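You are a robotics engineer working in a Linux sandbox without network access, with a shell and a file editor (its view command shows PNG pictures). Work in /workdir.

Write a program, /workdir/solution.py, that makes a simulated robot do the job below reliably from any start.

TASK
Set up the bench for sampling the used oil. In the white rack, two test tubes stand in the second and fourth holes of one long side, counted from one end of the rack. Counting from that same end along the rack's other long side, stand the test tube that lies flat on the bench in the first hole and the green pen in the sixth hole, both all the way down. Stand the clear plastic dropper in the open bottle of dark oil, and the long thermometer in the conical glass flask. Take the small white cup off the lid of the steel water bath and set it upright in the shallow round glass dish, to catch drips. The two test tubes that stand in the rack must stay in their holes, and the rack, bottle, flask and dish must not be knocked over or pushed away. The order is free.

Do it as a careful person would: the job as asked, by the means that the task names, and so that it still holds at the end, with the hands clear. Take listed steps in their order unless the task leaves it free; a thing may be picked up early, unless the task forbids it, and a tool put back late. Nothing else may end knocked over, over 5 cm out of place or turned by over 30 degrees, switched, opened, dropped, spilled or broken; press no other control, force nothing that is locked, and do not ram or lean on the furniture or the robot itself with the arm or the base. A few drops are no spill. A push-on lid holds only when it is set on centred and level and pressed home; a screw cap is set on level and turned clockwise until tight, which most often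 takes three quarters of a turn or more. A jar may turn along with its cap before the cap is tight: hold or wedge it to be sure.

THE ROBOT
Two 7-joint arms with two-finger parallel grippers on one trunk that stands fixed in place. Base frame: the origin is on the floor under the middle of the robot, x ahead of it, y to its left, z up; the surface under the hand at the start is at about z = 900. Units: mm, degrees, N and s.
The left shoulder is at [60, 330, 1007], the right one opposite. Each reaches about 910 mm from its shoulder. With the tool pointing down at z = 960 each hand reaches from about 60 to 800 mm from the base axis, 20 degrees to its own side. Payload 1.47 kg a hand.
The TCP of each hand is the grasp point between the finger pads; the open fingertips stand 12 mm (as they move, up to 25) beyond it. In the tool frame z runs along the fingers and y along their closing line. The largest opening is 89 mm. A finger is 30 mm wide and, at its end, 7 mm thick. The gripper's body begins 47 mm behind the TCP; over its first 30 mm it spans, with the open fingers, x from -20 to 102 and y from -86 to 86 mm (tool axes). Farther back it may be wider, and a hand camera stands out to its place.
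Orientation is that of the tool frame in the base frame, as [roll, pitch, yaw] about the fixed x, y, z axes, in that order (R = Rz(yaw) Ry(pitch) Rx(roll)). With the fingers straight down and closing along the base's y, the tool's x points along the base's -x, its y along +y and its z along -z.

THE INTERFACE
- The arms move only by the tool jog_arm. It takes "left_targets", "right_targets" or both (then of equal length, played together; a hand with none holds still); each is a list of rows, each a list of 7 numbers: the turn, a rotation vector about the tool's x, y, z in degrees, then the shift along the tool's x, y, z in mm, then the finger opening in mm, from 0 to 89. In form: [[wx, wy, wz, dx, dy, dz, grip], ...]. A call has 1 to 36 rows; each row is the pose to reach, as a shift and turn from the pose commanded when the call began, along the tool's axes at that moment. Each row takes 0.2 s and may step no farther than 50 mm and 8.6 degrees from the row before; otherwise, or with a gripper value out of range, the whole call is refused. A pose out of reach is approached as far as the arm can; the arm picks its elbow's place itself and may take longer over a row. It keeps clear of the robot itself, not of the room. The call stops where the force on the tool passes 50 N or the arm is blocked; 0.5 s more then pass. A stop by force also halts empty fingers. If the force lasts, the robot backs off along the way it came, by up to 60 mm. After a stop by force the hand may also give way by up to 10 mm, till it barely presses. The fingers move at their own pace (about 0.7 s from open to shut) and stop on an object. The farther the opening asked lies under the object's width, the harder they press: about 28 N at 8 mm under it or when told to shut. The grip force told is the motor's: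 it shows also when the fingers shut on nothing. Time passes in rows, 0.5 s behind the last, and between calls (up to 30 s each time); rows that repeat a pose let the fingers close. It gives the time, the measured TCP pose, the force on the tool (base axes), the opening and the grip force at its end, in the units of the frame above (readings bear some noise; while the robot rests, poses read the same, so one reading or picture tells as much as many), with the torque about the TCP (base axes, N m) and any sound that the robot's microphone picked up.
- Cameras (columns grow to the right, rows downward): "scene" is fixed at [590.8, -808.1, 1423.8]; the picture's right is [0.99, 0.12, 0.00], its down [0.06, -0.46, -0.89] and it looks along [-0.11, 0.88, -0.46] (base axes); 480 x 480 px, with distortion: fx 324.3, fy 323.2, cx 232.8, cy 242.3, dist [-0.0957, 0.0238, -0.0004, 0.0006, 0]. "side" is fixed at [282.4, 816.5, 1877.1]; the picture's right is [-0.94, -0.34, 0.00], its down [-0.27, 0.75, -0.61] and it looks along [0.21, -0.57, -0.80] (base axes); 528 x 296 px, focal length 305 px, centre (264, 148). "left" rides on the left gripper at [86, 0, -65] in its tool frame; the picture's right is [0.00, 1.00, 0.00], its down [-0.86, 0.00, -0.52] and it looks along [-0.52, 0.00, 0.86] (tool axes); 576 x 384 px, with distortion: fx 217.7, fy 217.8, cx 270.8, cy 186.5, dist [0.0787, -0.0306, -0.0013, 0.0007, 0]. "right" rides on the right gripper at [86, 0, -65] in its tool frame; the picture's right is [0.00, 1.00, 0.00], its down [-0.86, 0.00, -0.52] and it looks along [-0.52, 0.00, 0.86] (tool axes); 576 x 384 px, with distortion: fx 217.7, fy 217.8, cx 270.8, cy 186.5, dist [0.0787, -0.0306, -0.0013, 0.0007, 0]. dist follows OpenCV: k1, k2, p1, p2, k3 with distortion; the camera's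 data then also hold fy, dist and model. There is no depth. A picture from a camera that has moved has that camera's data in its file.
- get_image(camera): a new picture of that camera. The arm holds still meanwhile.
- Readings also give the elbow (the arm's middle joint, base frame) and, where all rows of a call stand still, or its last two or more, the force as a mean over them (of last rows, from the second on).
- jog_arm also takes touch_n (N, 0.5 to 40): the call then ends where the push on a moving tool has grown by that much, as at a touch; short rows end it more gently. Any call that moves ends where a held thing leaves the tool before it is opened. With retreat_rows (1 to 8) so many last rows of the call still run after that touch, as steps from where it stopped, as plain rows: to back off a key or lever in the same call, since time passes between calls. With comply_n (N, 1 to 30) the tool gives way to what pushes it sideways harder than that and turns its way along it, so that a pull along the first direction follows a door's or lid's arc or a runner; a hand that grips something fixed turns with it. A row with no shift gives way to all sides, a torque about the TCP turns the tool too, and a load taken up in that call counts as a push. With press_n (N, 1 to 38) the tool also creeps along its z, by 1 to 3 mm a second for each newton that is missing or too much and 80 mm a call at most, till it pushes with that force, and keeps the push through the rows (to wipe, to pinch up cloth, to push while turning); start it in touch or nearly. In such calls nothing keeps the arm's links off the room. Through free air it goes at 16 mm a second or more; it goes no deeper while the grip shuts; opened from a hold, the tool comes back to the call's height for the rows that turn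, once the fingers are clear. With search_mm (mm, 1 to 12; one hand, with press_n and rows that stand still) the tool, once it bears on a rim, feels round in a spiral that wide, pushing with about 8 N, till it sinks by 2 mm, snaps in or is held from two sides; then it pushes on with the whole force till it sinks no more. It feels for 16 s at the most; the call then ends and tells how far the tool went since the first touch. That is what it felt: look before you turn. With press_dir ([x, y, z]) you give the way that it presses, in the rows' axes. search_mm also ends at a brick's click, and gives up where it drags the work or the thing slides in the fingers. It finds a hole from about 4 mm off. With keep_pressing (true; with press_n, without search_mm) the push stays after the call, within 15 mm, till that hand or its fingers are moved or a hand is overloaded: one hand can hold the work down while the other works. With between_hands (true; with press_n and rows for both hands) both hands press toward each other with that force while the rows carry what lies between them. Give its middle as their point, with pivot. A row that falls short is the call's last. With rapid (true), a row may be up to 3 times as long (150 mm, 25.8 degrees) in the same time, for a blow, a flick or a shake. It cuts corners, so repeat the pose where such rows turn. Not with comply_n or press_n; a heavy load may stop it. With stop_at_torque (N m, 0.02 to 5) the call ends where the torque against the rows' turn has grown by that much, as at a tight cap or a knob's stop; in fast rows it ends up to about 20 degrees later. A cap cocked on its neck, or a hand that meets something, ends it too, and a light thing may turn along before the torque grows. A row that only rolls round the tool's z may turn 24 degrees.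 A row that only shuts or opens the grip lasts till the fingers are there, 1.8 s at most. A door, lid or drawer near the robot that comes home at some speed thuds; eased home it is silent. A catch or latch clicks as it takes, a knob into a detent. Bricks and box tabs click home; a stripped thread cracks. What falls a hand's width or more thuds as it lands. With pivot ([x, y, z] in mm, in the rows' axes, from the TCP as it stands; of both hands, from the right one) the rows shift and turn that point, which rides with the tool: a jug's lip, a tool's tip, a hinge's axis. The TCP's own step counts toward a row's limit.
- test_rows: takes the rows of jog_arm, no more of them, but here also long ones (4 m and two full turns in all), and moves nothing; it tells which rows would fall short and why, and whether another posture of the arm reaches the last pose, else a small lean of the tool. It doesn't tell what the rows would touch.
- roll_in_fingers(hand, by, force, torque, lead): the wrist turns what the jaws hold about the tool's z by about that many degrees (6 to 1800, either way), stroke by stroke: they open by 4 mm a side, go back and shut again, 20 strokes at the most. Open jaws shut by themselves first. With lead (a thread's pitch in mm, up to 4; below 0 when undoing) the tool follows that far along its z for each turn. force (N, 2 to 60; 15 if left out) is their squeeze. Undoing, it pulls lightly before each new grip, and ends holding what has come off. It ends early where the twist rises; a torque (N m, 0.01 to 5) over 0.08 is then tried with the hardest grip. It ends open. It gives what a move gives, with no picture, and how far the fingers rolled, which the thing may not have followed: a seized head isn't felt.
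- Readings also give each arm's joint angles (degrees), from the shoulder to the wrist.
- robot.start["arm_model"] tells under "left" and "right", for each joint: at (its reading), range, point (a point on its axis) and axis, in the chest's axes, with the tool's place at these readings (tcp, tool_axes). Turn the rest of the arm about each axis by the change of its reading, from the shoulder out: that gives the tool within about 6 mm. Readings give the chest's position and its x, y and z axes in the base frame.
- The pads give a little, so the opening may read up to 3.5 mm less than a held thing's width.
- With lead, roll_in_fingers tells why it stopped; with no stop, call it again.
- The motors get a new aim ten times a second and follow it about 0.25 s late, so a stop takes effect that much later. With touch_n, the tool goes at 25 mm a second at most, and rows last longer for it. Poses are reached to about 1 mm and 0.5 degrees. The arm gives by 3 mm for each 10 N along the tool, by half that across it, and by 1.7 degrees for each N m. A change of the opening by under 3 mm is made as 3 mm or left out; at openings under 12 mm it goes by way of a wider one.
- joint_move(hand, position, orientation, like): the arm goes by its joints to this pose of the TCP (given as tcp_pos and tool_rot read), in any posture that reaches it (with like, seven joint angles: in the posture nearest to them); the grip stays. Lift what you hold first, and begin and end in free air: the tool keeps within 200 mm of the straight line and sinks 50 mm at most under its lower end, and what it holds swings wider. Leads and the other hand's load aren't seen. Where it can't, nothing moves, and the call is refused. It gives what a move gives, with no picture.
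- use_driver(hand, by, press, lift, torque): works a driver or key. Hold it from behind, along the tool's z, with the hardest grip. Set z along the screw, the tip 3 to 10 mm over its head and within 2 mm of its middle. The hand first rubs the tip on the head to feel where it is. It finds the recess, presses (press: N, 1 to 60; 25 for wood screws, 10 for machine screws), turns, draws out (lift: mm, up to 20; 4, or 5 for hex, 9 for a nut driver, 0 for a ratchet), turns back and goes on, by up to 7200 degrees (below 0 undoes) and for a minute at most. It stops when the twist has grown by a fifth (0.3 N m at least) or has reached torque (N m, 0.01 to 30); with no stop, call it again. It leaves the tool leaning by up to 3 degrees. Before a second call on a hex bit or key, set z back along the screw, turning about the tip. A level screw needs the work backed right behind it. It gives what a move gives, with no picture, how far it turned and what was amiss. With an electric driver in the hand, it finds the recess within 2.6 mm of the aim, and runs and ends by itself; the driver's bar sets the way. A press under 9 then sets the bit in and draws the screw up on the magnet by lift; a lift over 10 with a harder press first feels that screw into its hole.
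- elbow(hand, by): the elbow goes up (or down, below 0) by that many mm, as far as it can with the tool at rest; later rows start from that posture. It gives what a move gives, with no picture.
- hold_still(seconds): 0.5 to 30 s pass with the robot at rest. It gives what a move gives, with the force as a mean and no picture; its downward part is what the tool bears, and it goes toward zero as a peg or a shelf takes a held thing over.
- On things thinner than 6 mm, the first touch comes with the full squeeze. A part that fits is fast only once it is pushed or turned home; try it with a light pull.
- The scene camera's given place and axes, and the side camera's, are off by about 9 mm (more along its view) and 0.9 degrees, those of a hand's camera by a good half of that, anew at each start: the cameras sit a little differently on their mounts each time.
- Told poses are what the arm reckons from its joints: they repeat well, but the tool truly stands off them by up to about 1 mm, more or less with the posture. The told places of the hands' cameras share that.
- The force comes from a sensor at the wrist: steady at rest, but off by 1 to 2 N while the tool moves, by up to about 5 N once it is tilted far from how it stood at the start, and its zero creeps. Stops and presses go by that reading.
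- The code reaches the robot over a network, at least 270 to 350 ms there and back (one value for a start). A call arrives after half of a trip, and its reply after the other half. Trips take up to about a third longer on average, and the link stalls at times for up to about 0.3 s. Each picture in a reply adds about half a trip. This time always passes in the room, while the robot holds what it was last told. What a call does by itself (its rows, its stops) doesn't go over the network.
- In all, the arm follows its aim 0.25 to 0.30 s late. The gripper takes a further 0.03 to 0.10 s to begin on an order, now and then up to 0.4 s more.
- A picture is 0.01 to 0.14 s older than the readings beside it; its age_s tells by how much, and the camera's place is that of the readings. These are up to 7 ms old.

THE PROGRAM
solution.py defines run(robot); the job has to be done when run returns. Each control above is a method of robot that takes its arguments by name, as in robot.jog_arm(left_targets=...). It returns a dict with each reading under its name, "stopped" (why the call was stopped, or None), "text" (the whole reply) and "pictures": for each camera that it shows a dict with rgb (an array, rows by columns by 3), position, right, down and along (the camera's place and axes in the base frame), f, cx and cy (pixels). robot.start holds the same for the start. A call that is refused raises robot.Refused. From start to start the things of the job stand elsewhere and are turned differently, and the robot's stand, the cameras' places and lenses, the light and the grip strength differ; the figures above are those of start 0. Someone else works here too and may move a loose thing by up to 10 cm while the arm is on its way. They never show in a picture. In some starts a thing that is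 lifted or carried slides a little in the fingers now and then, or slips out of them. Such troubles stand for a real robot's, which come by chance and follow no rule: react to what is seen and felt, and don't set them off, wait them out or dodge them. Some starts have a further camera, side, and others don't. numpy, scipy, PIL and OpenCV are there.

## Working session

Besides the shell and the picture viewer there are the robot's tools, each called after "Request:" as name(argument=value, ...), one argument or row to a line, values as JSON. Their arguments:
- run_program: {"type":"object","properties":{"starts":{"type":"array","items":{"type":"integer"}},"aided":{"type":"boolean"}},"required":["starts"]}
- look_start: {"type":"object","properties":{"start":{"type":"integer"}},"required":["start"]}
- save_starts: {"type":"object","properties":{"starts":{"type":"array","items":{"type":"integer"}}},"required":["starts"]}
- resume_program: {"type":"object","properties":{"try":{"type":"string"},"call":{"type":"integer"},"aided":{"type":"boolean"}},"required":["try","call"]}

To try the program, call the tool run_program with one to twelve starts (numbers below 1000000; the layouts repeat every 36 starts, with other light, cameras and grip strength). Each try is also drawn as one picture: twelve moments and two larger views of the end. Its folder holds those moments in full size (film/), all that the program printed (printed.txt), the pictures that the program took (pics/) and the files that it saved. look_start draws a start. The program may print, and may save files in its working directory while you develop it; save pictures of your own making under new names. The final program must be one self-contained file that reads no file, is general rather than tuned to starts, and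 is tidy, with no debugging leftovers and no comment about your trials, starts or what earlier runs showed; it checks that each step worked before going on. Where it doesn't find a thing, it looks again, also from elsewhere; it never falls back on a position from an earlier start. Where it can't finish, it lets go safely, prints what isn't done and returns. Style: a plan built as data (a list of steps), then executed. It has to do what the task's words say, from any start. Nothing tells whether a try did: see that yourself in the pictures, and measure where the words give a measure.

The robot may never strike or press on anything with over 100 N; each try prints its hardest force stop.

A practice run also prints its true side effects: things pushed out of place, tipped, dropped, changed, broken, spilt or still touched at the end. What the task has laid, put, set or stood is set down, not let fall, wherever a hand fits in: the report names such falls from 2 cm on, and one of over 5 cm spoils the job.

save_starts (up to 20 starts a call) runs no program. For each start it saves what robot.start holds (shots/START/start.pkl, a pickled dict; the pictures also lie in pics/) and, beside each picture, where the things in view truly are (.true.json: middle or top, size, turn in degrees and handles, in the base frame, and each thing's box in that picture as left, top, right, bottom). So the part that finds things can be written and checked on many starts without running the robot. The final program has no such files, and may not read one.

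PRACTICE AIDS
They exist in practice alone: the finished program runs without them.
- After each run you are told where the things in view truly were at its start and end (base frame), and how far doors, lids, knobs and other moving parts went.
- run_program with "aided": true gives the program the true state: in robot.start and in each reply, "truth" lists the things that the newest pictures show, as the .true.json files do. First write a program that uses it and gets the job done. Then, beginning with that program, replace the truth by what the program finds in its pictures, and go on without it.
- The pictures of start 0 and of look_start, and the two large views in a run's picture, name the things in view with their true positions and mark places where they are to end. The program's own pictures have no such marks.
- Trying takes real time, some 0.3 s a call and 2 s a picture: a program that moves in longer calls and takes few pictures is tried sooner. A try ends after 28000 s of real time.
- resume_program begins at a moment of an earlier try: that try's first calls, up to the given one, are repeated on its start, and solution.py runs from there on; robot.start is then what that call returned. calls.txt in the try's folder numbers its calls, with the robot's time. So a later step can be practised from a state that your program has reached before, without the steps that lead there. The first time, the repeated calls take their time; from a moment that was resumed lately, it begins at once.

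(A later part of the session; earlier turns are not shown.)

```bash
cd /workdir; cat parts/p91_move.py parts/p92_find.py
```

```text
# ---------------------------------------------------------------- getting about

class Mover:
    """Takes the arms through the room as it is known."""

    def __init__(self, robot):
        self.arms = Arms(robot)
        for view in self.arms.start_views:
            if view.hand:
                fit_mount_to_fingers(view)
                view.layers.pop('clear', None)
        self.bench = Bench(find_bench(self.arms.start_views))
        self.rest = {hand: self.choose_rest(hand) for hand in HANDS}

    def space(self, hand, without=(), opening=None, other_at_rest=False):
        other = OTHER[hand]
        spheres = self.arms.spheres(other, self.rest[other] if other_at_rest else None)
        return Space(hand, self.bench.solids(without), spheres, opening or self.arms.opening[hand], self.arms.load[hand])

    def rate(self, hand, ways, without=(), now=None):
        """The best of the ways for this arm with the other one at rest: (cost, posture, way), or None."""
        now = self.arms.joints(hand) if now is None else now
        return self.space(hand, without, 40.0, True).best_posture(now, ways) if ways else None

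    def go(self, hand, ways, without=(), near=None):
        """Takes the hand to the start of the best way that it can get to, and gives that way."""
        self.park(OTHER[hand])
        shunned = []
        for _ in range(4):
            space = self.space(hand, without)
            best = space.best_posture(self.arms.joints(hand) if near is None else near, ways, shunned)
            if best is None:
                break
            if self.arms.travel(hand, space, best[1], [self.bench.tall_things()]):
                return best[2]
            shunned.append(best[1])
        raise Setback('there is no free way for the arm')

    def choose_rest(self, hand):
        """A folded posture as far from the work as the room allows."""
        q = np.array([[swing, lift, 0.0, 95, 0, 80 - lift, 0] for swing in range(-120, 1, 10) for lift in (-30, -45)])
        room = Space(hand, self.bench.solids(), np.array([[0, 0, -1e3, 1]]), 89.0).gap(q)
        over_bench = self.bench.local(link_frames(hand, q)[:, 7, :3, 3])[:, 0]
        cost = np.maximum(over_bench - 100, 0) / 10 + np.abs(q[:, 0] + 60) / 10 + np.maximum(60 - room, 0)
        return q[cost.argmin()]

    def park(self, hand):
        goal = np.r_[self.rest[hand][:6], np.clip(self.arms.joints(hand)[6], -90, 90)]
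        for _ in range(2):
            resting = np.linalg.norm(self.arms.tool(hand)[:3, 3] - link_frames(hand, goal)[7, :3, 3]) < 20
            if resting or self.arms.travel(hand, self.space(hand), goal, [self.bench.tall_things()]):
                return
        raise Setback('there is no free way for the arm')
# ---------------------------------------------------------------- looking for the things

# The score from which a thing counts as seen, in the order in which they are looked for.
SURE = {'bottle': 0.28, 'flask': 0.3, 'dish': 0.3, 'pen': 0.55, 'thermometer': 0.45, 'dropper': 0.45, 'test tube': 0.36,
        'cup': 0.3, 'rack': 0.3}
CLEAR_LEAD = 0.07
LID_SPOTS = ((565, 620, LID_Z), (565, 400, LID_Z))


def eyes_of(views):
    return [view.eye for view in views]


class Finder(Mover):
    """Looks with the hands' cameras, and keeps the bench's places up to date."""

    def __init__(self, robot):
        super().__init__(robot)
        self.rack_visit = 0

    def look_ways(self, hand, name, target, distance, unlike=()):
        without = (name, 'bench', 'unseen', 'standing tubes', *RODS, *(('bath',) if on_lid(target) else ()))
        return view_ways(self.bench, self.arms.mounts[hand], hand, target, distance, self.arms.opening[hand], self.arms.load[hand],
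                         unlike, without, {'bottle': 25, 'flask': 25, 'rack': 15}.get(name, 0))

    def look_at(self, name, target, distance, unlike=(), hand=None, near=None):
        """A view of a thing's place, not from near the points in unlike: by the given, the laden or the better hand."""
        hands = [hand] if hand else [h for h in HANDS if self.arms.load[h] is not None] or HANDS
        ways = {h: self.look_ways(h, name, target, distance, unlike) for h in hands}
        if len(hands) > 1:
            hands = sorted(hands, key=lambda h: (self.rate(h, ways[h]) or [np.inf])[0])
        self.go(hands[0], ways[hands[0]], near=near)
        return self.arms.look(hands[0])

    def survey(self, views, wanted):
        """Further looks, till every part of the bench is covered that many times in these views and the new ones."""
        points, screens = survey_points(self.bench), self.bench.screens(())
        need = np.maximum(wanted - sum(coverage(view, points, screens) for view in views), np.zeros(len(points)))
        options = {view.hand: survey_ways(self.bench, view, points) for view in self.arms.start_views if view.hand}
        chosen = []
        for _ in range(12):
            gains = {hand: [np.minimum(need, covered) @ need for _, covered in options[hand]] for hand in HANDS}
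            most = max(max(gains[hand], default=0) for hand in HANDS)
            if most < 4:
                break
            rated = [(best, hand) for hand in HANDS for best in [self.rate(
                hand, [(70 * (1 - gain / most), [tool], covered) for gain, (tool, covered) in zip(gains[hand], options[hand])
                       if gain > 3], now=EASY_POSTURE)] if best]
            if not rated:
                break
            (_, posture, way), hand = min(rated, key=lambda r: r[0][0])
            chosen.append((hand, posture, way))
            need = np.maximum(need - way[2], 0)
        new = []
        for hand in HANDS:
            mine = [c for c in chosen if c[0] == hand]
            while mine:
                _, _, way = mine.pop(int(np.argmin([sweep(c[1] - self.arms.joints(hand)) for c in mine])))
                with suppress(Setback):
                    self.go(hand, [way])
                    new.append(self.arms.look(hand))
        return new

    def sight_rack(self, view, frame):
        """Notes where the holes show in the view, to refine that hand's mount; tells whether enough of them did."""
        near, score = search_rack([view], frame[:3, 3], 24, bearing(frame[:3, 0]) + np.arange(-3.0, 3.1, 1.5))
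        pixels, good = sight_holes(view, near)
        if score > 0.2 and good.sum() > 5:
            view.mount.sightings.append((self.rack_visit, frame, view, pixels, good))
        return score > 0.2 and good.sum() > 5

    def find_rack(self, views, hands=HANDS):
        """Finds the rack and its standing tubes, and with its holes how the hands' cameras truly sit."""
        frame, score = search_rack(views, apply(self.bench.frame, [650, 0, 0]), 900, np.arange(0.0, 180.0, 3.0))
        note('rack', score)
        if score < 0.8 * SURE['rack']:
            return False
        self.bench.places['rack'] = Rack(frame, 1)
        self.rack_visit += 1
        middle = frame[:3, 3]
        sighted = [view for view in views if view.worth(middle, 2.8) > 0.8 and self.sight_rack(view, frame)]
        for round_number in range(3):
            for hand in sorted(hands, key=lambda hand: hand != views[-1].hand):
                mine = [view for view in sighted if view.hand == hand]
                for _ in range(1 + (len(mine) < 2 and not round_number)):
                    with suppress(Setback):
                        views.append(self.look_at('rack', middle, 240.0, eyes_of(mine), hand))
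                        mine.append(views[-1])
                        sighted.append(views[-1])
                        self.sight_rack(views[-1], frame)
            frames = refit_mounts(list(self.arms.mounts.values()))
            self.bench.places['rack'], lead = find_standing_tubes(views, frames.get(self.rack_visit, frame))
            note('standing tubes', lead)
            if lead > 0.2:
                return True
        del self.bench.places['rack']
        return False

    def search(self, name, views, centre=None, size=None):
        """The likeliest place of a thing in the views, its score, and for a rod the lead of that way round."""
        bench = self.bench
        if centre is None:
            centre, size = apply(bench.frame, [650, 70, BENCH_Z]), (700, 1140)
        yaw = bearing(bench.frame[:3, 0])
        if on_lid(centre):
            lid = bench.furniture['bath'][0]
            return *search_ring(views, 'cup on the lid', centre, size, yaw, (), lambda p: lid.distance(p - 60 * UP) < -5), 1.0
        screens = bench.screens_for(name)

        def allowed(points):
            ground = np.concatenate([points[..., :2], np.broadcast_to([BENCH_Z + 6, 0.0], points.shape[:-1] + (2,))], -1)
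            clear = gap(ground[..., None, :], screens) > (3 if name in RODS else 15)
            return clear & (bench.local(points)[..., 0] > BENCH_EDGE + 3)

        if name in RODS:
            return search_rod(views, name, centre, size, yaw, screens, allowed)
        return *search_ring(views, name, centre, size, yaw, screens, allowed), 1.0

    def find(self, name, views, centre=None, size=None):
        """Finds a thing in the views, with closer looks at the likeliest place till it is sure; tells whether it did."""
        if name == 'rack':
            return self.find_rack(views, [h for h in HANDS if self.arms.load[h] is not None] or HANDS)
        close = []
        for looks_left in (3, 2, 1, 0):
            place, score, lead = self.search(name, views, centre, size)
            if close:
                nearby = self.search(name, close, middle_of(name, place), 30 + (RODS[name].length if name in RODS else 0))
                note('close', name, place, score, lead, *nearby)
                place, score, lead = max((place, score, lead), nearby, key=lambda found: found[1])
            note(name, place, score, lead)
            if (score > SURE[name] and lead > CLEAR_LEAD) or (not looks_left and score > 0.7 * SURE[name]):
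                self.bench.places[name] = place
                return True
            if not looks_left or score < (0.35 if close else 0.2) * SURE[name]:
                break
            with suppress(Setback):
                close.append(self.look_closely(name, place, close))
                views.append(close[-1])
        return False

    def look_closely(self, name, place, earlier):
        """A close view of a thing; a tube is viewed from beyond each end in turn, as its rim shows only from the open side."""
        eyes, target = eyes_of(earlier), middle_of(name, place)
        if name != 'test tube':
            return self.look_at(name, target, 290.0 if name == 'thermometer' else 220.0, eyes)
        outward = place.axis * (-1 if sum((eye - target) @ place.axis for eye in eyes) > 0 else 1)
        return self.look_at(name, target + 70 * outward, 200.0, [*eyes, target + 200 * UP, target - 100 * outward + 170 * UP])

    def find_anew(self, name):
        """Looks for a thing about where it was last, then wherever it may be."""
        bench = self.bench
        last = middle_of(name, bench.places.pop(name)) if name in bench.places else bench.lost.pop(name, None)
        if name in VESSELS or name == 'rack':
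            bench.unseen = [bench.tall_things() if last is None else Column(last, 210.0, TUBE_TOP)]
        spots = ([] if last is None else [last]) + (list(apply(bench.frame, LID_SPOTS)) if name == 'cup' else [])
        try:
            for spot in spots:
                views = []
                for distance in (260.0,) if on_lid(spot) else (340.0, 300.0):
                    with suppress(Setback):
                        views.append(self.look_at(name, spot, distance, eyes_of(views)))
                if views and self.find(name, views, spot, 300 + (RODS[name].length if name in RODS else 0)):
                    return
            if any(load is not None for load in self.arms.load.values()) or not self.find(name, self.survey([], 1.8)):
                raise Missing(f'the {name} is not to be seen')
        finally:
            bench.unseen = []

    def get_bearings(self):
        """Looks the bench over, and finds what stands and lies on it."""
        views = [view for view in self.arms.start_views if view.hand]
        views += self.survey(views, 1.5)
        self.find('rack', views)
        self.bench.reframe(find_bench(views, self.bench.frame))
        for again in (False, True):
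            missing = [name for name in ('rack', *VESSELS, *SEARCH_ORDER) if name not in self.bench.places]
            if missing and again:
                views += self.survey(views, 3.0)
            for name in missing:
                self.find(name, views)
                if all(tall in self.bench.places for tall in ('rack', 'bottle', 'flask')):
                    self.bench.unseen = []
        self.bench.unseen = []

    def seen_lying(self, view, name):
        """A rod as the view shows it at about its known place, or None if it does not lie there."""
        rod, screens = self.bench.places[name], self.bench.screens_for(name)
        seen, score, cover = fit_lying(view, name, rod, screens)
        if cover < 0.3:
            return rod
        for way, lead in ((rod, 0.04), (rod.reversed(RODS[name].length), 0.15)):
            other = fit_lying(view, name, way, screens, True)
            if other[1] / (other[2] + 0.1) > score / (cover + 0.1) + lead:
                seen, score, cover = other
        note('lies', name, seen, score / cover)
        return seen if score / cover > 0.7 * SURE[name] else None

    def refresh(self, name, hand, target, near):
        """Makes sure of where a vessel or the rack stands, by a look with the hand that is about to go there."""
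        views = []
        for _ in range(2):
            with suppress(Setback):
                views.append(self.look_at(name, target, 210.0, eyes_of(views), hand, near))
                place, score = self.sight(name, views[-1:], 30)
                off = np.linalg.norm((middle_of(name, place) - middle_of(name, self.bench.places[name]))[:2])
                note('stands', name, place, score, off)
                if score > 0.8 * SURE[name] and off < 7:
                    self.bench.places[name] = place
                    return
        self.find_anew(name)

    def sight(self, name, views, size):
        """The likeliest place of a vessel or the rack near where it is thought to be, and its score."""
        known = self.bench.places[name]
        if name != 'rack':
            return self.search(name, views, np.r_[known[:2], BENCH_Z], size)[:2]
        frame, score = search_rack(views, known.frame[:3, 3], size, bearing(known.frame[:3, 0]) + np.arange(-2.0, 2.1, 0.5))
        return Rack(frame, known.side), score

    def has_moved(self, view, name):
        """Whether the view clearly shows a vessel or the rack away from its known place."""
        here, about = self.sight(name, [view], 20)[1], self.sight(name, [view], 260)[1]
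        note('over', name, here, about)
        return about > max(SURE[name], 2.0 * here + 0.1)

    def check_neighbours(self, *names):
        """Makes sure that the tall vessels beside these things still stand where they did."""
        places = self.bench.places
        for vessel in ('bottle', 'flask'):
            if vessel in places and vessel not in names and any(
                    np.linalg.norm((middle_of(name, places[name]) - places[vessel])[:2]) < 280 for name in names):
                with suppress(Setback, Missing):
                    if self.has_moved(self.look_at(vessel, places[vessel], 250.0), vessel):
                        self.find_anew(vessel)

    def is_in_place(self, name, into):
        """Whether the thing is to be seen standing where it belongs."""
        mouth, floor = self.bench.mouth(name, into)
        views = []
        for _ in range(3):
            with suppress(Setback):
                views.append(self.look_at(into, mouth + 25 * UP, 330.0 if name == 'thermometer' else 230.0, eyes_of(views)))
                if name in ('cup', 'test tube'):
                    score = search_ring(views[-1:], 'cup' if name == 'cup' else 'standing tube', mouth, 28)[1]
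                else:
                    score = standing_likeness(views[-1], name, into, mouth, floor)
                note('in place', name, score)
                if score > 0.45 * SURE[name]:
                    return True
        return False
```

```bash
cd /workdir; cat parts/p93_work.py
```

```text
# ---------------------------------------------------------------- the work

@dataclass
class Hold:
    """What a hand holds, and how: a rod with its grasp and its place in the tool frame, or the cup with its grasp."""
    hand: str
    name: str
    grasp: object
    rod: Rod = None


class Worker(Finder):
    """Takes the things up and puts them where they belong."""

    def __init__(self, robot):
        super().__init__(robot)
        self.hold = None
        self.misses = []    # (thing, grasp) for each grip that got nothing

    def doubt(self, name, grasp):
        """What a grasp costs more for having missed before."""
        return 8.0 * self.misses.count((name, grasp))

    def take_over(self, hold, load):
        self.hold, self.arms.load[hold.hand] = hold, load
        del self.bench.places[hold.name]

    def let_go(self, opening, rise):
        hand, self.hold = self.hold.hand, None
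        self.arms.load[hand] = None
        self.arms.jog(hand, [shifted(self.arms.tool(hand), rise * UP)] * 3, [opening] * 3)

    def check_hold(self):
        if self.arms.width(self.hold.hand) < (3.0 if self.hold.rod else 2 * CUP_RADIUS - 4.5):
            raise Dropped(f'the {self.hold.name} has left the fingers')

    # ------------------------------------------------------------ rods

    def choose_grasp(self, name, into):
        """The hand and grasp that best serve both to take the rod and to stand it in its place."""
        rod, best = self.bench.places[name], (np.inf, None, None)
        for cost, grasp in standing_grasps(name):
            cost += self.doubt(name, grasp)
            for hand in HANDS:
                if cost + 12 > best[0]:
                    break
                taking = self.rate(hand, grasp_ways(self.bench, hand, name, rod, grasp), (name,), EASY_POSTURE)
                if taking and cost + taking[0] + 6 < best[0]:
                    ways = insertion_ways(self.bench, hand, name, into, grasp.held(name, rod))
                    standing = self.rate(hand, ways, (name,), EASY_POSTURE)
                    if standing and cost + taking[0] + standing[0] < best[0]:
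                        best = cost + taking[0] + standing[0], hand, grasp
        return best

    def choose_shift(self, name, into):
        """How to lay a rod down where it can be taken for standing: cost, hand, grasp, and its new place."""
        rod, bench = self.bench.places[name], self.bench
        takings, standings = [], []
        for hand in HANDS:
            found = []
            for cost, grasp in shifting_grasps(name):
                if len(found) < 3 or cost + 4 < min(f[0] for f in found):
                    taking = self.rate(hand, grasp_ways(bench, hand, name, rod, grasp), (name,), EASY_POSTURE)
                    found += [(cost + self.doubt(name, grasp) + taking[0], hand, grasp)] if taking else []
            takings += sorted(found, key=lambda f: f[0])[:2]
            for cost, grasp in standing_grasps(name):
                if sum(s[1] == hand and s[0] < cost + 10 for s in standings) > 1:
                    break
                ways = insertion_ways(bench, hand, name, into, grasp.held(name, lying(name, rod.foot, 0)))
                standing = self.rate(hand, ways, (name,), EASY_POSTURE)
                standings += [(cost + standing[0], hand, grasp)] if standing else []
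        standings = [s for hand in HANDS for s in sorted((s for s in standings if s[1] == hand), key=lambda s: s[0])[:2]]

        def cheapest(options, spot):
            best = (np.inf, None, None)
            for cost, hand, grasp in sorted(options, key=lambda option: option[0]):
                if cost + 8 < best[0]:
                    step = self.rate(hand, grasp_ways(bench, hand, name, spot, grasp)[:2], (name,), EASY_POSTURE)
                    if step and cost + step[0] < best[0]:
                        best = cost + step[0], hand, grasp
            return best

        plans = []
        for cost, spot in free_spots(bench, name)[:400] if takings and standings else ():
            second = cheapest(standings, spot)
            first = cheapest(takings, spot) if second[1] else second
            if first[1]:
                plans.append((cost + first[0] + second[0], first[1], first[2], spot))
                if len(plans) == 14:
                    break
        return min(plans, key=lambda plan: plan[0], default=(np.inf, None, None, None))

    def come_over(self, hand, name, grasp, hover):
        """Comes down from the hover, looking on the way; gives the pose to grip at, or None if the rod lies elsewhere."""
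        arms, bench, opening = self.arms, self.bench, grasp.opening(name)
        planned = grasp.tool(bench.places[name], opening)
        seen = self.seen_lying(arms.look(hand), name)
        if seen is None and name not in bench.found_again:
            return self.look_again(name)
        rod = bench.places[name] = seen or bench.places[name]
        tool = grasp.tool(rod, opening)
        distance, angle = pose_gap(tool, planned)
        way = (0, [hover, shifted(tool, 30 * UP), tool])
        if distance > 20 or angle > 8 or not clear_ways([way], bench.solids((name, 'bench')), opening, 1.0):
            return None
        arms.glide(hand, way[1][1:2])
        seen = self.seen_lying(arms.look(hand), name)
        if (seen is None or np.linalg.norm(seen.at(grasp.grip) - rod.at(grasp.grip)) > 20) and name not in bench.found_again:
            arms.glide(hand, [hover])
            return self.look_again(name)
        arms.glide(hand, [shifted(tool, 7 * UP)])
        return tool

    def take_rod(self, hand, name, grasp):
        """Takes the lying rod and lifts it; False if it does not lie where it was thought to."""
        arms, bench, kind, opening = self.arms, self.bench, RODS[name], grasp.opening(name)
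        arms.grip(hand, opening)
        hover = self.go(hand, grasp_ways(bench, hand, name, bench.places[name], grasp))[1][0]
        tool = self.come_over(hand, name, grasp, hover)
        if tool is None:
            return False
        bench.found_again.discard(name)
        arms.feel(hand, shifted(tool, -5 * UP))
        landed, back = arms.tool(hand), [shifted(tool, 30 * UP), hover]
        if landed[2, 3] - tool[2, 3] < 2.5:
            seat, snug = shifted(landed, TIP_ROOM * UP), 2 * kind.radius + 4
            if grasp.roll:
                arms.jog(hand, [seat] * 2, [snug] * 2)
                seat = shifted(seat, grasp.tool(bench.places[name], snug)[:3, 3] - tool[:3, 3])
            arms.jog(hand, [seat] * 3, [arms.opening[hand], 0.0, 0.0])
            note('grip', name, landed[2, 3] - tool[2, 3], arms.width(hand))
            if (2 * kind.radius - 4 if grasp.grip in kind.grips else 4.0) < arms.width(hand) < 2 * kind.radius + 4:
                held = grasp.held(name, bench.places[name])
                self.take_over(Hold(hand, name, grasp, held), rod_spheres(name, held))
                arms.glide(hand, back)
                self.check_hold()
                return True
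            arms.grip(hand, opening)
        note('missed', name, landed[2, 3] - tool[2, 3])
        self.misses.append((name, grasp))
        arms.glide(hand, back)
        self.find_anew(name)
        return False

    def forget(self, name):
        """Has a thing looked for again before the next try."""
        self.bench.lost[name] = middle_of(name, self.bench.places.pop(name))

    def look_again(self, name):
        """Finds a thing anew, and notes if it has not moved after all."""
        before = middle_of(name, self.bench.places[name])
        self.find_anew(name)
        if np.linalg.norm(middle_of(name, self.bench.places[name]) - before) < 20:
            self.bench.found_again.add(name)

    def lay_rod(self, spot):
        arms, hand, name, grasp = self.arms, self.hold.hand, self.hold.name, self.hold.grasp
        hover, low, down = self.go(hand, grasp_ways(self.bench, hand, name, spot, grasp))[1]
        arms.glide(hand, [low, shifted(down, 14 * UP)])
        for force in (2.5, 7.0):
            if arms.tool(hand)[2, 3] > down[2, 3] + 4:
                arms.feel(hand, shifted(down, -5 * UP), force)
        self.let_go(grasp.opening(name), 1.0 + abs(grasp.roll) / 8)
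        self.bench.places[name] = spot
        arms.glide(hand, [low, hover])

    def insert(self, into):
        """Stands the held rod in its place; where it meets the rim, it is tried as if it had turned in the fingers."""
        arms, bench, hand, name, held = self.arms, self.bench, self.hold.hand, self.hold.name, self.hold.rod
        best = self.rate(hand, insertion_ways(bench, hand, name, into, held))
        if not best:
            raise Setback('there is no way into the ' + into)
        self.refresh(into, hand, bench.mouth(name, into)[0], best[1])
        azimuth, lean = self.go(hand, insertion_ways(bench, hand, name, into, held))[2]
        if self.has_moved(arms.look(hand), into):
            self.find_anew(into)
            azimuth, lean = self.go(hand, insertion_ways(bench, hand, name, into, held))[2]
        mouth, lever = bench.mouth(name, into)[0], self.hold.grasp.grip
        for offset in np.array([0, 1, 2, -1, 3, -2, 4]) * MOUTH_STEP[into]:
            turned = held.turned(lever, np.degrees(offset / lever))
            above, down, back, fall = insertion(bench, name, into, turned, azimuth, lean)
            axis = unit(above[:3, 3] - down[:3, 3])
            near = shifted(above, (mouth[2] + 18 - CARRY_Z) / axis[2] * axis)
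            arms.glide(hand, [near])
            arms.look(hand)  # DEV
            arms.feel(hand, shifted(down, np.clip(fall, -20.0, 0.0) * axis))
            self.check_hold()
            left = (arms.tool(hand)[:3, 3] - down[:3, 3]) @ axis
            note('left to go', name, offset, left)
            if left < 18:
                self.let_go(release_opening(name), 0.5)
                bench.stood[name] = into
                back = shifted(back, max(left, 0.0) * axis)
                return arms.glide(hand, [back, shifted(back, 60 * UP)], 15.0)
            arms.glide(hand, [near], 15.0)
        arms.glide(hand, [above])
        raise Setback(f'the {name} does not go into the {into}')

    def stand(self, name, into):
        """Takes a rod and stands it in its place; one that lies awkwardly is first laid down elsewhere."""
        shifted_already = False
        for _ in range(6):
            cost, hand, grasp = self.choose_grasp(name, into)
            note('grasp', name, cost, hand, grasp)
            if hand is None or (cost > 45 and not shifted_already):
                shift_cost, shifter, first, spot = self.choose_shift(name, into)
                note('shift', name, shift_cost, shifter, first)
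                if shift_cost < cost:
                    if self.take_rod(shifter, name, first):
                        self.lay_rod(spot)
                        shifted_already = True
                    continue
            if hand is None:
                break
            if self.take_rod(hand, name, grasp):
                return self.insert(into)
        self.forget(name)
        raise Setback('there is no way to take the ' + name)

    # ------------------------------------------------------------ the cup

    def in_dish(self):
        return np.r_[self.bench.places['dish'][:2], VESSELS['dish'].floor_z + CUP_HEIGHT]

    def choose_cup_grasp(self):
        """The hand and grasp that best serve both to take the cup and to set it in the dish."""
        bench, best = self.bench, (np.inf, None, None)
        for grasps in CUP_GRASPS:
            for grasp, hand in product(grasps, HANDS):
                taking = self.rate(hand, cup_ways(bench, bench.places['cup'], grasp), ('cup',), EASY_POSTURE)
                setting = taking and self.rate(hand, cup_ways(bench, self.in_dish(), grasp), ('cup',), EASY_POSTURE)
                if setting and taking[0] + setting[0] + self.doubt('cup', grasp) < best[0]:
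                    best = taking[0] + setting[0] + self.doubt('cup', grasp), hand, grasp
            if best[1] and not self.doubt('cup', best[2]):
                break
        return best

    def take_cup(self, hand, grasp):
        """Takes the cup and lifts it; False if it does not stand where it was thought to."""
        arms, bench = self.arms, self.bench
        arms.grip(hand, CUP_OPENING)
        _, (away, _, _), azimuth = self.go(hand, cup_ways(bench, bench.places['cup'], grasp))
        for height in (48, 25):
            rim, score, _ = self.search('cup', [arms.look(hand)], bench.places['cup'], 16)
            note('stands', 'cup', rim, score)
            if score > 0.6 * SURE['cup']:
                bench.places['cup'] = rim
            elif 'cup' not in bench.found_again:
                arms.glide(hand, [away])
                self.look_again('cup')
                return False
            arms.glide(hand, [grasp.tool(bench.places['cup'], azimuth, height)])
        down, lifted = (grasp.tool(bench.places['cup'], azimuth, height) for height in (0, 48))
        bench.found_again.discard('cup')
        arms.feel(hand, down)
        landed = arms.tool(hand)[2, 3] < down[2, 3] + 7
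        if landed and -4.5 < arms.grip(hand, 2 * CUP_RADIUS - 6) - 2 * CUP_RADIUS < 3:
            note('grip', 'cup', arms.tool(hand)[2, 3] - down[2, 3], pose_gap(arms.tool(hand), down)[0], arms.width(hand))
            self.take_over(Hold(hand, 'cup', grasp), np.array([[*grasp.held(), 24.0]]))
            arms.glide(hand, [lifted, away])
            self.check_hold()
            return True
        note('missed', 'cup', arms.tool(hand)[2, 3] - down[2, 3], arms.width(hand))
        self.misses.append(('cup', grasp))
        arms.grip(hand, CUP_OPENING)
        arms.glide(hand, [lifted, away])
        self.find_anew('cup')
        return False

    def put_cup(self, rim, into=None):
        arms, hand, grasp = self.arms, self.hold.hand, self.hold.grasp
        _, (away, lifted, down), azimuth = self.go(hand, cup_ways(self.bench, rim, grasp))
        if into and self.has_moved(arms.look(hand), into):
            self.forget(into)
            raise Setback(f'the {into} has been moved')
        arms.glide(hand, [lifted, grasp.tool(rim, azimuth, 18)])
        arms.feel(hand, grasp.tool(rim, azimuth, -6), 2.5)
        self.check_hold()
        note('left to go', 'cup', arms.tool(hand)[2, 3] - down[2, 3])
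        if arms.tool(hand)[2, 3] > down[2, 3] + 8:
            arms.glide(hand, [lifted, away])
            raise Setback('the cup came down on something')
        self.let_go(CUP_OPENING, 0.5)
        self.bench.places['cup'] = rim
        arms.glide(hand, [lifted, away])

    def choose_lid_place(self, hand, grasp):
        """A place before the lid's handle to which this grasp can bring the cup for a firm one, or None."""
        rated = []
        for rim in apply(self.bench.frame, [[497, y, LID_Z + CUP_HEIGHT] for y in (620, 560, 500, 440)]):
            steps = [self.rate(hand, cup_ways(self.bench, rim, g), ('cup',)) for g in (grasp, CupGrasp(45))]
            rated += [(steps[0][0] + steps[1][0], rim)] if all(steps) else []
        return min(rated, key=lambda option: option[0], default=(np.inf, None))[1]

    def set_upright(self, name, into):
        """Takes the cup and sets it in the dish; one that is hard to reach is first brought nearer on the lid."""
        bench, shifted_already = self.bench, False
        for _ in range(6):
            _, hand, grasp = self.choose_cup_grasp()
            note('cup', hand, grasp)
            if hand is None:
                break
            to_shift = not grasp.firm and not shifted_already and on_lid(bench.places[name])
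            nearer = self.choose_lid_place(hand, grasp) if to_shift else None
            if not self.take_cup(hand, grasp):
                continue
            if nearer is not None:
                self.put_cup(nearer)
                shifted_already = True
                continue
            best = self.rate(hand, cup_ways(bench, self.in_dish(), grasp))
            self.refresh(into, hand, bench.places[into], best[1] if best else None)
            self.put_cup(self.in_dish(), into)
            bench.stood[name] = into
            return
        self.forget(name)
        raise Setback('there is no way to take the cup')

    # ------------------------------------------------------------ steps, and what to do after a setback

    def free_hand(self):
        """Lays down what is still held on a free part of the bench, or notes where it was lost."""
        arms, bench, hold = self.arms, self.bench, self.hold
        if hold is None:
            return
        with suppress(Dropped):
            arms.call('hold_still', seconds=1.0)
            self.check_hold()
            for _, spot in free_spots(bench, hold.name if hold.rod else 'pen')[:120]:
                rim = np.r_[middle_of('pen', spot)[:2], BENCH_Z + CUP_HEIGHT]
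                ways = (grasp_ways(bench, hold.hand, hold.name, spot, hold.grasp) if hold.rod
                        else cup_ways(bench, rim, hold.grasp))
                if self.rate(hold.hand, ways):
                    return self.lay_rod(spot) if hold.rod else self.put_cup(rim)
            raise Setback(f'there is no place to lay the {hold.name} down')
        below = apply(arms.tool(hold.hand), arms.load[hold.hand][:, :3].mean(0))
        over_bath = bench.furniture['bath'][0].distance(np.r_[below[:2], LID_Z - 30]) < 0
        bench.lost[hold.name] = np.r_[below[:2], LID_Z if over_bath else BENCH_Z]
        self.let_go(40.0, 0.0)

    def attempt(self, step):
        """One try at a step, with a look at what came of it."""
        bench = self.bench
        self.free_hand()
        for name in (step.into, step.thing):
            if name not in bench.places:
                self.find_anew(name)
        self.check_neighbours(step.thing, step.into)
        bench.stood.pop(step.thing, None)
        getattr(self, step.action)(step.thing, step.into)
        if not self.is_in_place(step.thing, step.into):
            bench.lost[step.thing] = np.r_[bench.mouth(step.thing, step.into)[0][:2], BENCH_Z]
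            bench.places.pop(step.thing, None)
            raise Setback(f'the {step.thing} is not to be seen in its place')

    def carry_out(self, step):
        """Tries a step till it is done; gives what went wrong in the end, or None."""
        for _ in range(TRIES):
            try:
                return self.attempt(step)
            except Exception as setback:  # whatever it is, the hands must still be freed and the other steps tried
                note('SETBACK', type(setback).__name__, setback)
                trouble = setback
                if isinstance(setback, Missing):
                    break
        return str(trouble)

    def withdraw(self):
        """Sets down what is still held, and takes both arms away from the work."""
        with suppress(Exception):
            self.free_hand()
        for hand in HANDS:
            with suppress(Exception):
                self.park(hand)


@dataclass(frozen=True)
class Step:
    action: str
    thing: str
    into: str


# The tall thermometer comes last, so that it is not in the way of the rest.
PLAN = [
    Step('stand', 'test tube', 'rack'),
    Step('stand', 'pen', 'rack'),
    Step('stand', 'dropper', 'bottle'),
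    Step('set_upright', 'cup', 'dish'),
    Step('stand', 'thermometer', 'flask'),
]
TRIES = 3
ROUNDS = 2  # a step that has failed is taken up again after the others


def run(robot):
    worker = Worker(robot)
    with suppress(Exception):  # what is not found now is looked for again at its step
        worker.get_bearings()
    open_steps = dict.fromkeys(PLAN)
    for _ in range(ROUNDS):
        open_steps = {step: trouble for step in open_steps if (trouble := worker.carry_out(step))}
    worker.withdraw()
    for step, trouble in open_steps.items():
        print(f'Not done: the {step.thing} in the {step.into} ({trouble}).')
```

```bash
cd /workdir; cat parts/p3_view.py parts/p4_calib.py parts/p7_arms.py
```

```text
# ---------------------------------------------------------------- pictures

BENCH_Z = 900.0


class Mount:
    """Where a hand camera sits in the tool frame; it starts as told and is refined on the fingers and the rack."""

    def __init__(self, told):
        self.told, self.change = told, np.zeros(6)
        self.fingers, self.sightings = None, []

    def matrix(self, change=None):
        change = self.change if change is None else change
        return self.told @ pose(Rotation.from_rotvec(change[3:], degrees=True).as_matrix(), change[:3])


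def picture_pose(picture):
    axes = np.stack([picture['right'], picture['down'], picture['along']], 1)
    return pose(Rotation.from_matrix(axes).as_matrix(), picture['position'])


class View:
    """A picture with its camera; that of a hand is placed by the tool's pose and the mount."""

    def __init__(self, picture, hand=None, tool=None, mount=None, opening=89.0, load=None):
        self.rgb = np.asarray(picture['rgb'])
        self.hand, self.tool, self.mount, self.opening, self.load = hand, tool, mount, opening, load
        self.told = picture_pose(picture)
        self.focal = np.array([picture['f'], picture.get('fy', picture['f'])])
        self.centre = np.array([picture['cx'], picture['cy']])
        self.dist = np.array(picture.get('dist', np.zeros(5)), float)
        self.layers = {}

    @property
    def camera(self):
        return self.told if self.hand is None else self.tool @ self.mount.matrix()

    @property
    def eye(self):
        return self.camera[:3, 3]

    def project(self, points, camera=None):
        """Pixels of points (..., 3); far outside the picture for what lies behind or beside the camera."""
        camera = self.camera if camera is None else camera
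        p = (points - camera[:3, 3]) @ camera[:3, :3]
        depth = np.maximum(p[..., 2], 1e-3)
        x, y = p[..., 0] / depth, p[..., 1] / depth
        r2 = np.minimum(x * x + y * y, 2.8)
        k1, k2, p1, p2, k3 = self.dist
        scale = 1 + r2 * (k1 + r2 * (k2 + r2 * k3))
        u = x * scale + 2 * p1 * x * y + p2 * (r2 + 2 * x * x)
        v = y * scale + 2 * p2 * x * y + p1 * (r2 + 2 * y * y)
        pixels = np.stack([u, v], -1) * self.focal + self.centre
        pixels[(r2 >= 2.8) | (p[..., 2] < 1)] = -1000.0
        return pixels

    def rays(self, pixels):
        """Directions in the camera's frame, with a depth of one."""
        lens = np.array([[self.focal[0], 0, self.centre[0]], [0, self.focal[1], self.centre[1]], [0, 0, 1]])
        flat = cv2.undistortPoints(np.asarray(pixels, float).reshape(-1, 1, 2), lens, self.dist)[:, 0]
        return np.c_[flat, np.ones(len(flat))]

    def layer(self, name):
        if name not in self.layers:
            self.layers[name] = getattr(self, 'make_' + name)()
        return self.layers[name]

    def make_colour(self):
        return np.log(self.rgb.astype(np.float32) + 12)

    def make_light(self):
        return np.log(self.layer('grey') + 12)

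    def make_slope(self):
        return np.dstack(slopes(blur(self.layer('light'), 1.2))[::-1])

    def make_green(self):
        return self.layer('colour') @ np.float32([-0.5, 1, -0.5])

    def make_warm(self):
        return self.layer('colour') @ np.float32([1, 0, -1])

    def make_grey(self):
        return self.rgb.astype(np.float32) @ np.float32([0.3, 0.5, 0.2])

    def make_clear(self):
        """One where the picture shows the room, zero on the hand's own gripper and at the border."""
        clear = np.zeros(self.rgb.shape[:2], np.uint8)
        clear[2:-2, 2:-2] = 1
        if self.hand is not None:
            half, tip = self.opening / 2, fingertip(self.opening)
            boxes = [((-25, -55, -150), (25, 55, -45))]
            for side in (-1, 1):
                boxes += [((-16, side * (half - 1), tip + 1), (16, side * (half + 8), tip - 60)),
                          ((-16, side * half, tip - 12), (16, side * (half + 16), tip - 60)),
                          ((-18, side * (half + 2), tip - 42), (18, side * (half + 30), -60)),
                          ((-10, side * (half + 10), -32), (10, side * (63 + 0.55 * half), -60))]
            if self.load is not None:
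                boxes += [(bead[:3] - bead[3], bead[:3] + bead[3]) for bead in self.load]
            slack = 1.0
            for a, b in boxes:
                low, high = np.minimum(a, b) - slack, np.maximum(a, b) + slack
                solid = np.stack(np.meshgrid(*np.linspace(low, high, 7).T), -1).reshape(-1, 3)
                pixels = self.project(solid, self.mount.matrix())
                pixels = pixels[pixels[:, 0] > -900]
                if len(pixels) > 2:
                    cv2.fillConvexPoly(clear, cv2.convexHull(pixels.astype(np.int32)), 0)
        return clear.astype(np.float32)

    def read(self, name, pixels):
        """A layer's values at pixels (..., 2)."""
        shape = pixels.shape[:-1]
        flat = pixels.reshape(-1, 2).astype(np.float32)
        padded = np.zeros((-(-len(flat) // 1024) * 1024, 2), np.float32)
        padded[:len(flat)] = flat
        border = cv2.BORDER_CONSTANT if name == 'clear' else cv2.BORDER_REPLICATE
        values = cv2.remap(self.layer(name), padded.reshape(-1, 1024, 2), None, cv2.INTER_LINEAR, borderMode=border)
        return values.reshape(-1, *values.shape[2:])[:len(flat)].reshape(shape + values.shape[2:])

    def sees(self, points):
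        return self.read('clear', self.project(np.asarray(points, float))) > 0.99

    def grain(self, points):
        """How many mm a pixel spans at these points."""
        return np.linalg.norm(points - self.eye, axis=-1) / self.focal[0]

    def worth(self, points, coarsest):
        """From one where level details show sharply, to zero where a pixel spans the coarsest mm."""
        steep = (self.eye[2] - points[..., 2]) / np.linalg.norm(points - self.eye, axis=-1)
        span = self.grain(points) / np.sqrt(np.maximum(steep, 0.01))
        return np.float32(np.clip((1 - span / coarsest) / 0.55, 0, 1))

    def screened(self, points, screens):
        """Which of the points are hidden by one of these solids."""
        rise = np.maximum(self.eye[2] - points[..., 2:], 1.0)
        hidden = np.zeros(points.shape[:-1], bool)
        for height in (3, 25, 50, 75, 105, 135, 170, 220, 280) if screens else ():
            on_ray = points + (self.eye - points) * np.minimum(height / rise, 0.9)
            for solid in screens:
                hidden |= solid.distance(on_ray) < 3
        return hidden


class Patch:
    """A level grid of points, onto which pictures are laid."""

    def __init__(self, centre, size, step, yaw=0.0):
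        self.step, self.yaw = step, yaw
        self.axes = np.array([heading(yaw), heading(yaw + 90.0)])
        self.shape = tuple(int(n) for n in np.ceil(np.broadcast_to(size, 2) / step))
        self.origin = np.array(centre, float) - (np.array(self.shape) - 1) / 2 * step @ self.axes
        self.points = self.at(np.stack(np.indices(self.shape), -1))

    def at(self, index):
        return self.origin + np.asarray(index, float) * self.step @ self.axes

    def lay(self, view, name, screens=()):
        """The layer as it falls on the grid, and where the view covers the grid."""
        pixels = view.project(self.points)
        cover = view.read('clear', pixels) > 0.99
        skip = max(1, int(8 / self.step))
        hidden = view.screened(self.points[::skip, ::skip], screens)
        cover &= ~hidden.repeat(skip, 0).repeat(skip, 1)[:self.shape[0], :self.shape[1]]
        return view.read(name, pixels), cover.astype(np.float32)

    def ahead(self, image, offset):
        """For each place, the image's value at this offset from it."""
        di, dj = self.axes @ offset / self.step
        return cv2.warpAffine(image, np.array([[1, 0, -dj], [0, 1, -di]]), image.shape[::-1])

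    def mean_along(self, image, span):
        """For each place, the image's mean over a line of this span with its middle there."""
        image = (self.ahead(image, span / 4) + self.ahead(image, -span / 4)) / 2
        return image if np.linalg.norm(span) < 3.5 * self.step else self.mean_along(image, span / 2)

    def highest(self, image, border):
        """Where the image is highest, leaving out a border of that many mm, and its value there."""
        n = max(int(border / self.step), 1)
        inner = image[n:-n, n:-n]
        i, j = np.add(np.unravel_index(inner.argmax(), inner.shape), n)
        index = i - 1 + summit(image[i - 1:i + 2, j])[0], j - 1 + summit(image[i, j - 1:j + 2])[0]
        return self.at(index), float(image[i, j])


def blur(image, sigma):
    return cv2.GaussianBlur(image, (0, 0), sigma)


def correlate(image, kernel):
    return cv2.filter2D(image, -1, np.float32(kernel), borderType=cv2.BORDER_CONSTANT)


def slopes(image):
    return cv2.Sobel(image, -1, 0, 1, scale=0.125), cv2.Sobel(image, -1, 1, 0, scale=0.125)


def summit(values):
    """Place of the maximum along the last axis, between samples, and its height."""
    i = np.clip(values.argmax(-1), 1, values.shape[-1] - 2)[..., None]
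    a, b, c = (np.take_along_axis(values, i + k, -1)[..., 0] for k in (-1, 0, 1))
    return i[..., 0] + np.clip(0.5 * (a - c) / np.minimum(a - 2 * b + c, -1e-9), -1, 1), b


def onto_level(rays, camera, z):
    """Where rays of a camera meet the level z."""
    d = rays @ camera[:3, :3].T
    return camera[:3, 3] + d * ((z - camera[2, 3]) / d[:, 2])[:, None]


class Trace:
    """Edges (bright toward the outward side) or dark lines, looked for across a curve as a view shows it."""

    def __init__(self, view, points, tangents, outward, reach, kind, camera=None, layer='grey', sigma=0.8):
        self.view = view
        start = view.project(points, camera)
        along = unit(view.project(points + 0.2 * tangents, camera) - start)
        self.normal = along[:, ::-1] * [1, -1]
        self.normal *= np.sign(((view.project(points + 0.2 * outward, camera) - start) * self.normal).sum(1))[:, None]
        steps = np.arange(-reach - 3.0, reach + 3.01, 0.5)
        line = start[:, None] + steps[:, None] * self.normal[:, None]
        profile = np.mean([view.read(layer, line + k * along[:, None]) for k in (-1, 0, 1)], 0)
        response = ndimage.gaussian_filter1d(profile, 2 * sigma, axis=1, order=1 if kind == 'edge' else 2)
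        where, self.strength = summit(response[:, 6:-6] * (1 - 0.4 * (steps[6:-6] / reach) ** 2))
        self.pixels = start + (0.5 * where - reach)[:, None] * self.normal
        self.seen = view.read('clear', self.pixels) > 0.99

    def misses(self, points, camera=None):
        """By how many pixels the curve lies outward of what was found."""
        return ((self.view.project(points, camera) - self.pixels) * self.normal).sum(1)


def circle(count):
    """Outward and tangent directions round a level circle."""
    angles = np.arange(count) * 360.0 / count
    return heading(angles), heading(angles + 90)
# ---------------------------------------------------------------- the rack, and the hand cameras' true places

RACK_SIZE = (192.0, 68.0)
HOLE_LEVEL = 973.5  # the middle of the top plate
HOLE_RADIUS = 9.5
HOLES = np.array([[30.0 * (k - 2.5), side * 16.0, 0.0] for side in (-1, 1) for k in range(6)])


def finger_outline():
    """Points on the outline of the open fingers, with tangents and outward directions (tool frame)."""
    inner, outer, tip = 44.35, 51.0, 12.2
    edges = (((14.3, inner + 1.5, tip), (14.3, outer - 1.5, tip), (0, 0, 1), 4),
             ((12, inner, tip), (-12, inner, tip), (0, -1, 0.5), 12),
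             ((-15, inner, tip - 5), (-15, inner, tip - 36), (0, -1, 0), 14),
             ((15, outer, tip - 3), (15, outer, tip - 20), (0, 1, 0), 10))
    rows = [(p * flip, unit(np.subtract(b, a)) * flip, np.array(out) * flip)
            for flip in (np.array([1, 1, 1]), np.array([1, -1, 1])) for a, b, out, n in edges
            for p in np.linspace(a, b, n)]
    return [np.array(column) for column in zip(*rows)]


def fit_mount_to_fingers(view):
    """Finds the camera's shift on its mount from how the open fingers show in a picture."""
    points, tangents, outward = finger_outline()
    mount, best = view.mount, np.zeros(3)
    for span, step, pixels in (((14, 14, 28), 2.0, 3.0), ((3, 3, 5), 0.7, 1.5)):
        shifts = np.stack(np.meshgrid(*[np.arange(-s, s + 0.1, step) for s in span]), -1).reshape(-1, 3) + best
        camera = mount.matrix(np.zeros(6))
        normal = Trace(view, points, tangents, outward, 2, 'edge', camera).normal
        at = view.project(points - (shifts @ camera[:3, :3].T)[:, None], camera)
        bright, dark = view.read('light', at + pixels * normal), view.read('light', at - pixels * normal)
        best = shifts[np.clip(bright - dark, -0.3, 0.7).mean(1).argmax()]
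    mount.change = np.r_[best, 0, 0, 0]
    mount.fingers = Trace(view, points, tangents, outward, 3, 'edge', mount.matrix())
    refit_mounts([mount])


def refit_mounts(mounts):
    """Fits the mounts to the fingers' outlines and to all sightings of the rack's holes.

    Gives the rack's frame for each run of sightings."""
    outline = finger_outline()[0]
    runs = {}
    for mount in mounts:
        for run, frame, _, _, _ in mount.sightings:
            runs.setdefault(run, frame)

    def frames(x):
        moves = x[7 * len(mounts):].reshape(-1, 3)
        return {run: frame @ pose(turn(UP, m[2]), [m[0], m[1], 0]) for (run, frame), m in zip(runs.items(), moves)}

    def hole_misses(x):
        racks = frames(x)
        return [((view.project(apply(racks[run], HOLES), view.tool @ mount.matrix(x[7 * k:7 * k + 6])) - pixels)
                 * good[:, None]).ravel()
                for k, mount in enumerate(mounts) for run, _, view, pixels, good in mount.sightings]

    def misses(x):
        out = hole_misses(x)
        for k, mount in enumerate(mounts):
            change, spread = x[7 * k:7 * k + 6], x[7 * k + 6]
            weight = 0.4 * np.clip(mount.fingers.strength / 8, 0, 1)
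            out += [(mount.fingers.misses(outline, mount.matrix(change)) + spread) * weight,
                    change / [30, 30, 30, 1, 1, 1] * (0.5 if mount.sightings else 3.0), [spread * 0.3]]
        return np.concatenate(out)

    start = np.concatenate([np.r_[mount.change, 0] for mount in mounts] + [np.zeros(3 * len(runs))])
    x = least_squares(misses, start, loss='soft_l1', f_scale=0.4, diff_step=None, x_scale='jac').x
    for k, mount in enumerate(mounts):
        mount.change = x[7 * k:7 * k + 6]
    return frames(x)


def hole_map(patch, view):
    """How much each place of the patch looks like a hole in a bright plate, and how much the view counts there."""
    light, cover = patch.lay(view, 'light')
    di, dj = slopes(blur(light, 0.8 / patch.step))
    size = np.hypot(di, dj) + 0.012 * patch.step
    n = int(HOLE_RADIUS / patch.step) + 3
    i, j = np.indices((2 * n + 1, 2 * n + 1)) - n
    r = np.maximum(np.hypot(i, j), 1e-6)
    ring = np.exp(-0.5 * ((r * patch.step - HOLE_RADIUS + 0.5) / 1.3) ** 2)
    ring /= ring.sum()
    score = correlate(di / size * cover, ring * i / r) + correlate(dj / size * cover, ring * j / r)
    worth = view.worth(patch.points, 2.8)
    return score * worth, correlate(cover, ring) * worth


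def search_rack(views, centre, size, yaws):
    """The best place and turn of the twelve holes about the centre: the rack's frame and its score."""
    patch = Patch(np.r_[centre[:2], HOLE_LEVEL], size + 240, 1.5 if size < 400 else 2.5)
    maps = [hole_map(patch, view) for view in views]
    holes = sum(m[0] for m in maps) / (sum(m[1] for m in maps) + 0.15)
    beyond = np.array([[end * 105.0, side * 16.0, 0] for end in (-1, 1) for side in (-1, 1)])
    best = (-1.0, None)
    for yaw in yaws:
        total = sum(weight * patch.ahead(holes, turn(UP, yaw) @ point)
                    for points, weight in ((HOLES, 1.0), (beyond, -0.5)) for point in points)
        place, score = patch.highest(total / 12, 120)
        best = max(best, (score, pose(turn(UP, yaw), place)), key=lambda b: b[0])
    return best[1], best[0]


def sight_holes(view, frame):
    """Pixels of the holes' middles in a view, given the rack's frame to a few mm, and which are sure."""
    outward, tangents = circle(28)
    middles = apply(frame, HOLES)
    good = np.zeros(12, bool)
    for k, middle in enumerate(middles):
        for reach in (4.0, 2.0):
            pixels = max(1.5, reach / view.grain(middle))
            trace = Trace(view, middle + HOLE_RADIUS * outward, tangents, outward, pixels, 'edge', layer='light')
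            found = onto_level(view.rays(trace.pixels), view.camera, HOLE_LEVEL) - middle
            off = np.linalg.norm(found, axis=1) - HOLE_RADIUS
            weight = np.clip(trace.strength / 0.008, 0, 1) * trace.seen
            design, fit = np.c_[outward[:, :2], np.ones(28)], np.zeros(3)
            for _ in range(6):
                w = weight / (1 + ((off - design @ fit) / 0.7) ** 2)
                fit = np.linalg.solve(design.T @ (w[:, None] * design) + np.diag([0.05, 0.05, 1]), design.T @ (w * off))
            middle += [fit[0], fit[1], 0]
        good[k] = w.sum() > 14 and trace.seen.mean() > 0.9
    return view.project(middles), good
# ---------------------------------------------------------------- the robot

LONGEST_HOP = np.array([24, 22, 24, 22, 24, 22, 40])


class Trouble(Exception):
    """Something did not go as planned."""


class Setback(Trouble):
    """A move could not be made, or did not do what it should."""


class Dropped(Trouble):
    """What the hand held has left it."""


class Missing(Trouble):
    """A thing is nowhere to be seen."""


class Arms:
    """The robot's calls, in terms of poses and postures."""

    def __init__(self, robot):
        self.robot, self.readings = robot, robot.start
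        self.opening = {hand: 89.0 for hand in HANDS}
        self.load = {hand: None for hand in HANDS}
        self.rng = np.random.default_rng(0)
        pictures = robot.start['pictures']
        self.mounts = {hand: Mount(np.linalg.inv(self.tool(hand)) @ picture_pose(pictures[hand])) for hand in HANDS}
        self.start_views = [self.view(camera, picture) for camera, picture in pictures.items()]

    def tool(self, hand):
        rotation = Rotation.from_euler('xyz', self.readings[hand + '_tool_rot'], degrees=True)
        return pose(rotation.as_matrix(), self.readings[hand + '_tcp_pos'])

    def joints(self, hand):
        return np.array(self.readings[hand + '_joint angles'], float)

    def width(self, hand):
        return self.readings[hand + '_gripper_width']

    def spheres(self, hand, joints=None):
        """The whole arm, as it stands or in another posture."""
        links, tools = arm_spheres(hand, (self.joints(hand) if joints is None else joints)[None])
        parts = [hand_spheres(self.opening[hand])] + ([] if self.load[hand] is None else [self.load[hand]])
        return np.concatenate([links[0], placed(tools, np.concatenate(parts))[0]])

    def view(self, camera, picture):
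        if camera not in HANDS:
            return View(picture)
        return View(picture, camera, self.tool(camera), self.mounts[camera], self.width(camera), self.load[camera])

    def look(self, camera):
        return self.view(camera, self.robot.get_image(camera=camera)['pictures'][camera])

    def call(self, control, **arguments):
        """Gives why the call was stopped, or None."""
        self.readings = getattr(self.robot, control)(**arguments)
        return self.readings['stopped']

    def jog(self, hand, tools, openings=None, **options):
        """Plays the poses as rows; gives why it was stopped, or None."""
        openings = [self.opening[hand]] * len(tools) if openings is None else openings
        for first in range(0, len(tools), 36):
            inverse = np.linalg.inv(self.tool(hand))
            rows = [[*Rotation.from_matrix(step[:3, :3]).as_rotvec(degrees=True), *step[:3, 3], opening]
                    for step, opening in zip(inverse @ np.array(tools[first:first + 36]), openings[first:])]
            stopped = self.call('jog_arm', **{hand + '_targets': np.array(rows, float).tolist()}, **options)
            self.opening[hand] = rows[-1][6]
            if stopped:
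                return stopped
        return None

    def glide(self, hand, corners, mm=25.0, opening=None):
        """Straight ways through free air."""
        if opening is not None:
            self.opening[hand] = opening
        self.expect_no_stop(hand, self.jog(hand, along([self.tool(hand), *corners], mm)[1:]))
        if pose_gap(self.tool(hand), corners[-1])[0] > 6:
            raise Setback('the arm fell short')

    def feel(self, hand, goal, force=3.0):
        """Goes slowly toward the goal until something is touched; tells whether it was."""
        stopped = self.jog(hand, between(self.tool(hand), goal, 3.0), touch_n=force)
        if stopped and 'as much as was asked' not in stopped:
            self.expect_no_stop(hand, stopped)
        return bool(stopped)

    def grip(self, hand, opening):
        self.jog(hand, [self.tool(hand)], [opening])
        return self.width(hand)

    def expect_no_stop(self, hand, stopped):
        if stopped:
            raise (Setback if 'force' in stopped or self.load[hand] is None else Dropped)(stopped)

    def travel(self, hand, space, goal, wary_of):
        """Goes to a posture by the joints, round all that is known to be in the way; tells whether it got there."""
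        for _ in range(3):
            if sweep(goal - self.joints(hand)) < 8:
                return True
            route = space.route(self.joints(hand), goal, self.rng, wary_of) or space.route(self.joints(hand), goal, self.rng)
            if route is None:
                break
            if all(self.hop(hand, q) for a, b in zip([self.joints(hand)] + route, route) for q in hops(a, b)):
                return True
        return False

    def hop(self, hand, goal):
        """One short move by the joints; tells whether the arm came to about that posture."""
        tool = link_frames(hand, goal)[7]
        with warnings.catch_warnings():
            warnings.simplefilter('ignore')
            angles = Rotation.from_matrix(tool[:3, :3]).as_euler('xyz', degrees=True)
        try:
            self.expect_no_stop(hand, self.call('joint_move', hand=hand, position=tool[:3, 3].tolist(),
                                                orientation=angles.tolist(), like=goal.tolist()))
        except self.robot.Refused:
            now = self.joints(hand)
            return np.abs(goal - now).max() > 12 and self.hop(hand, (now + goal) / 2) and self.hop(hand, goal)
        elbows = link_frames(hand, np.array([self.joints(hand), goal]))[:, 3, :3, 3]
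        return np.linalg.norm(elbows[0] - elbows[1]) < 30 and np.abs(self.joints(hand) - goal)[3:].max() < 25


def hops(a, b):
    """Postures from a (left out) to b, so near each other that joint_move keeps to them."""
    return np.linspace(a, b, 2 + int((np.abs(b - a) / LONGEST_HOP).max()))[1:]
```

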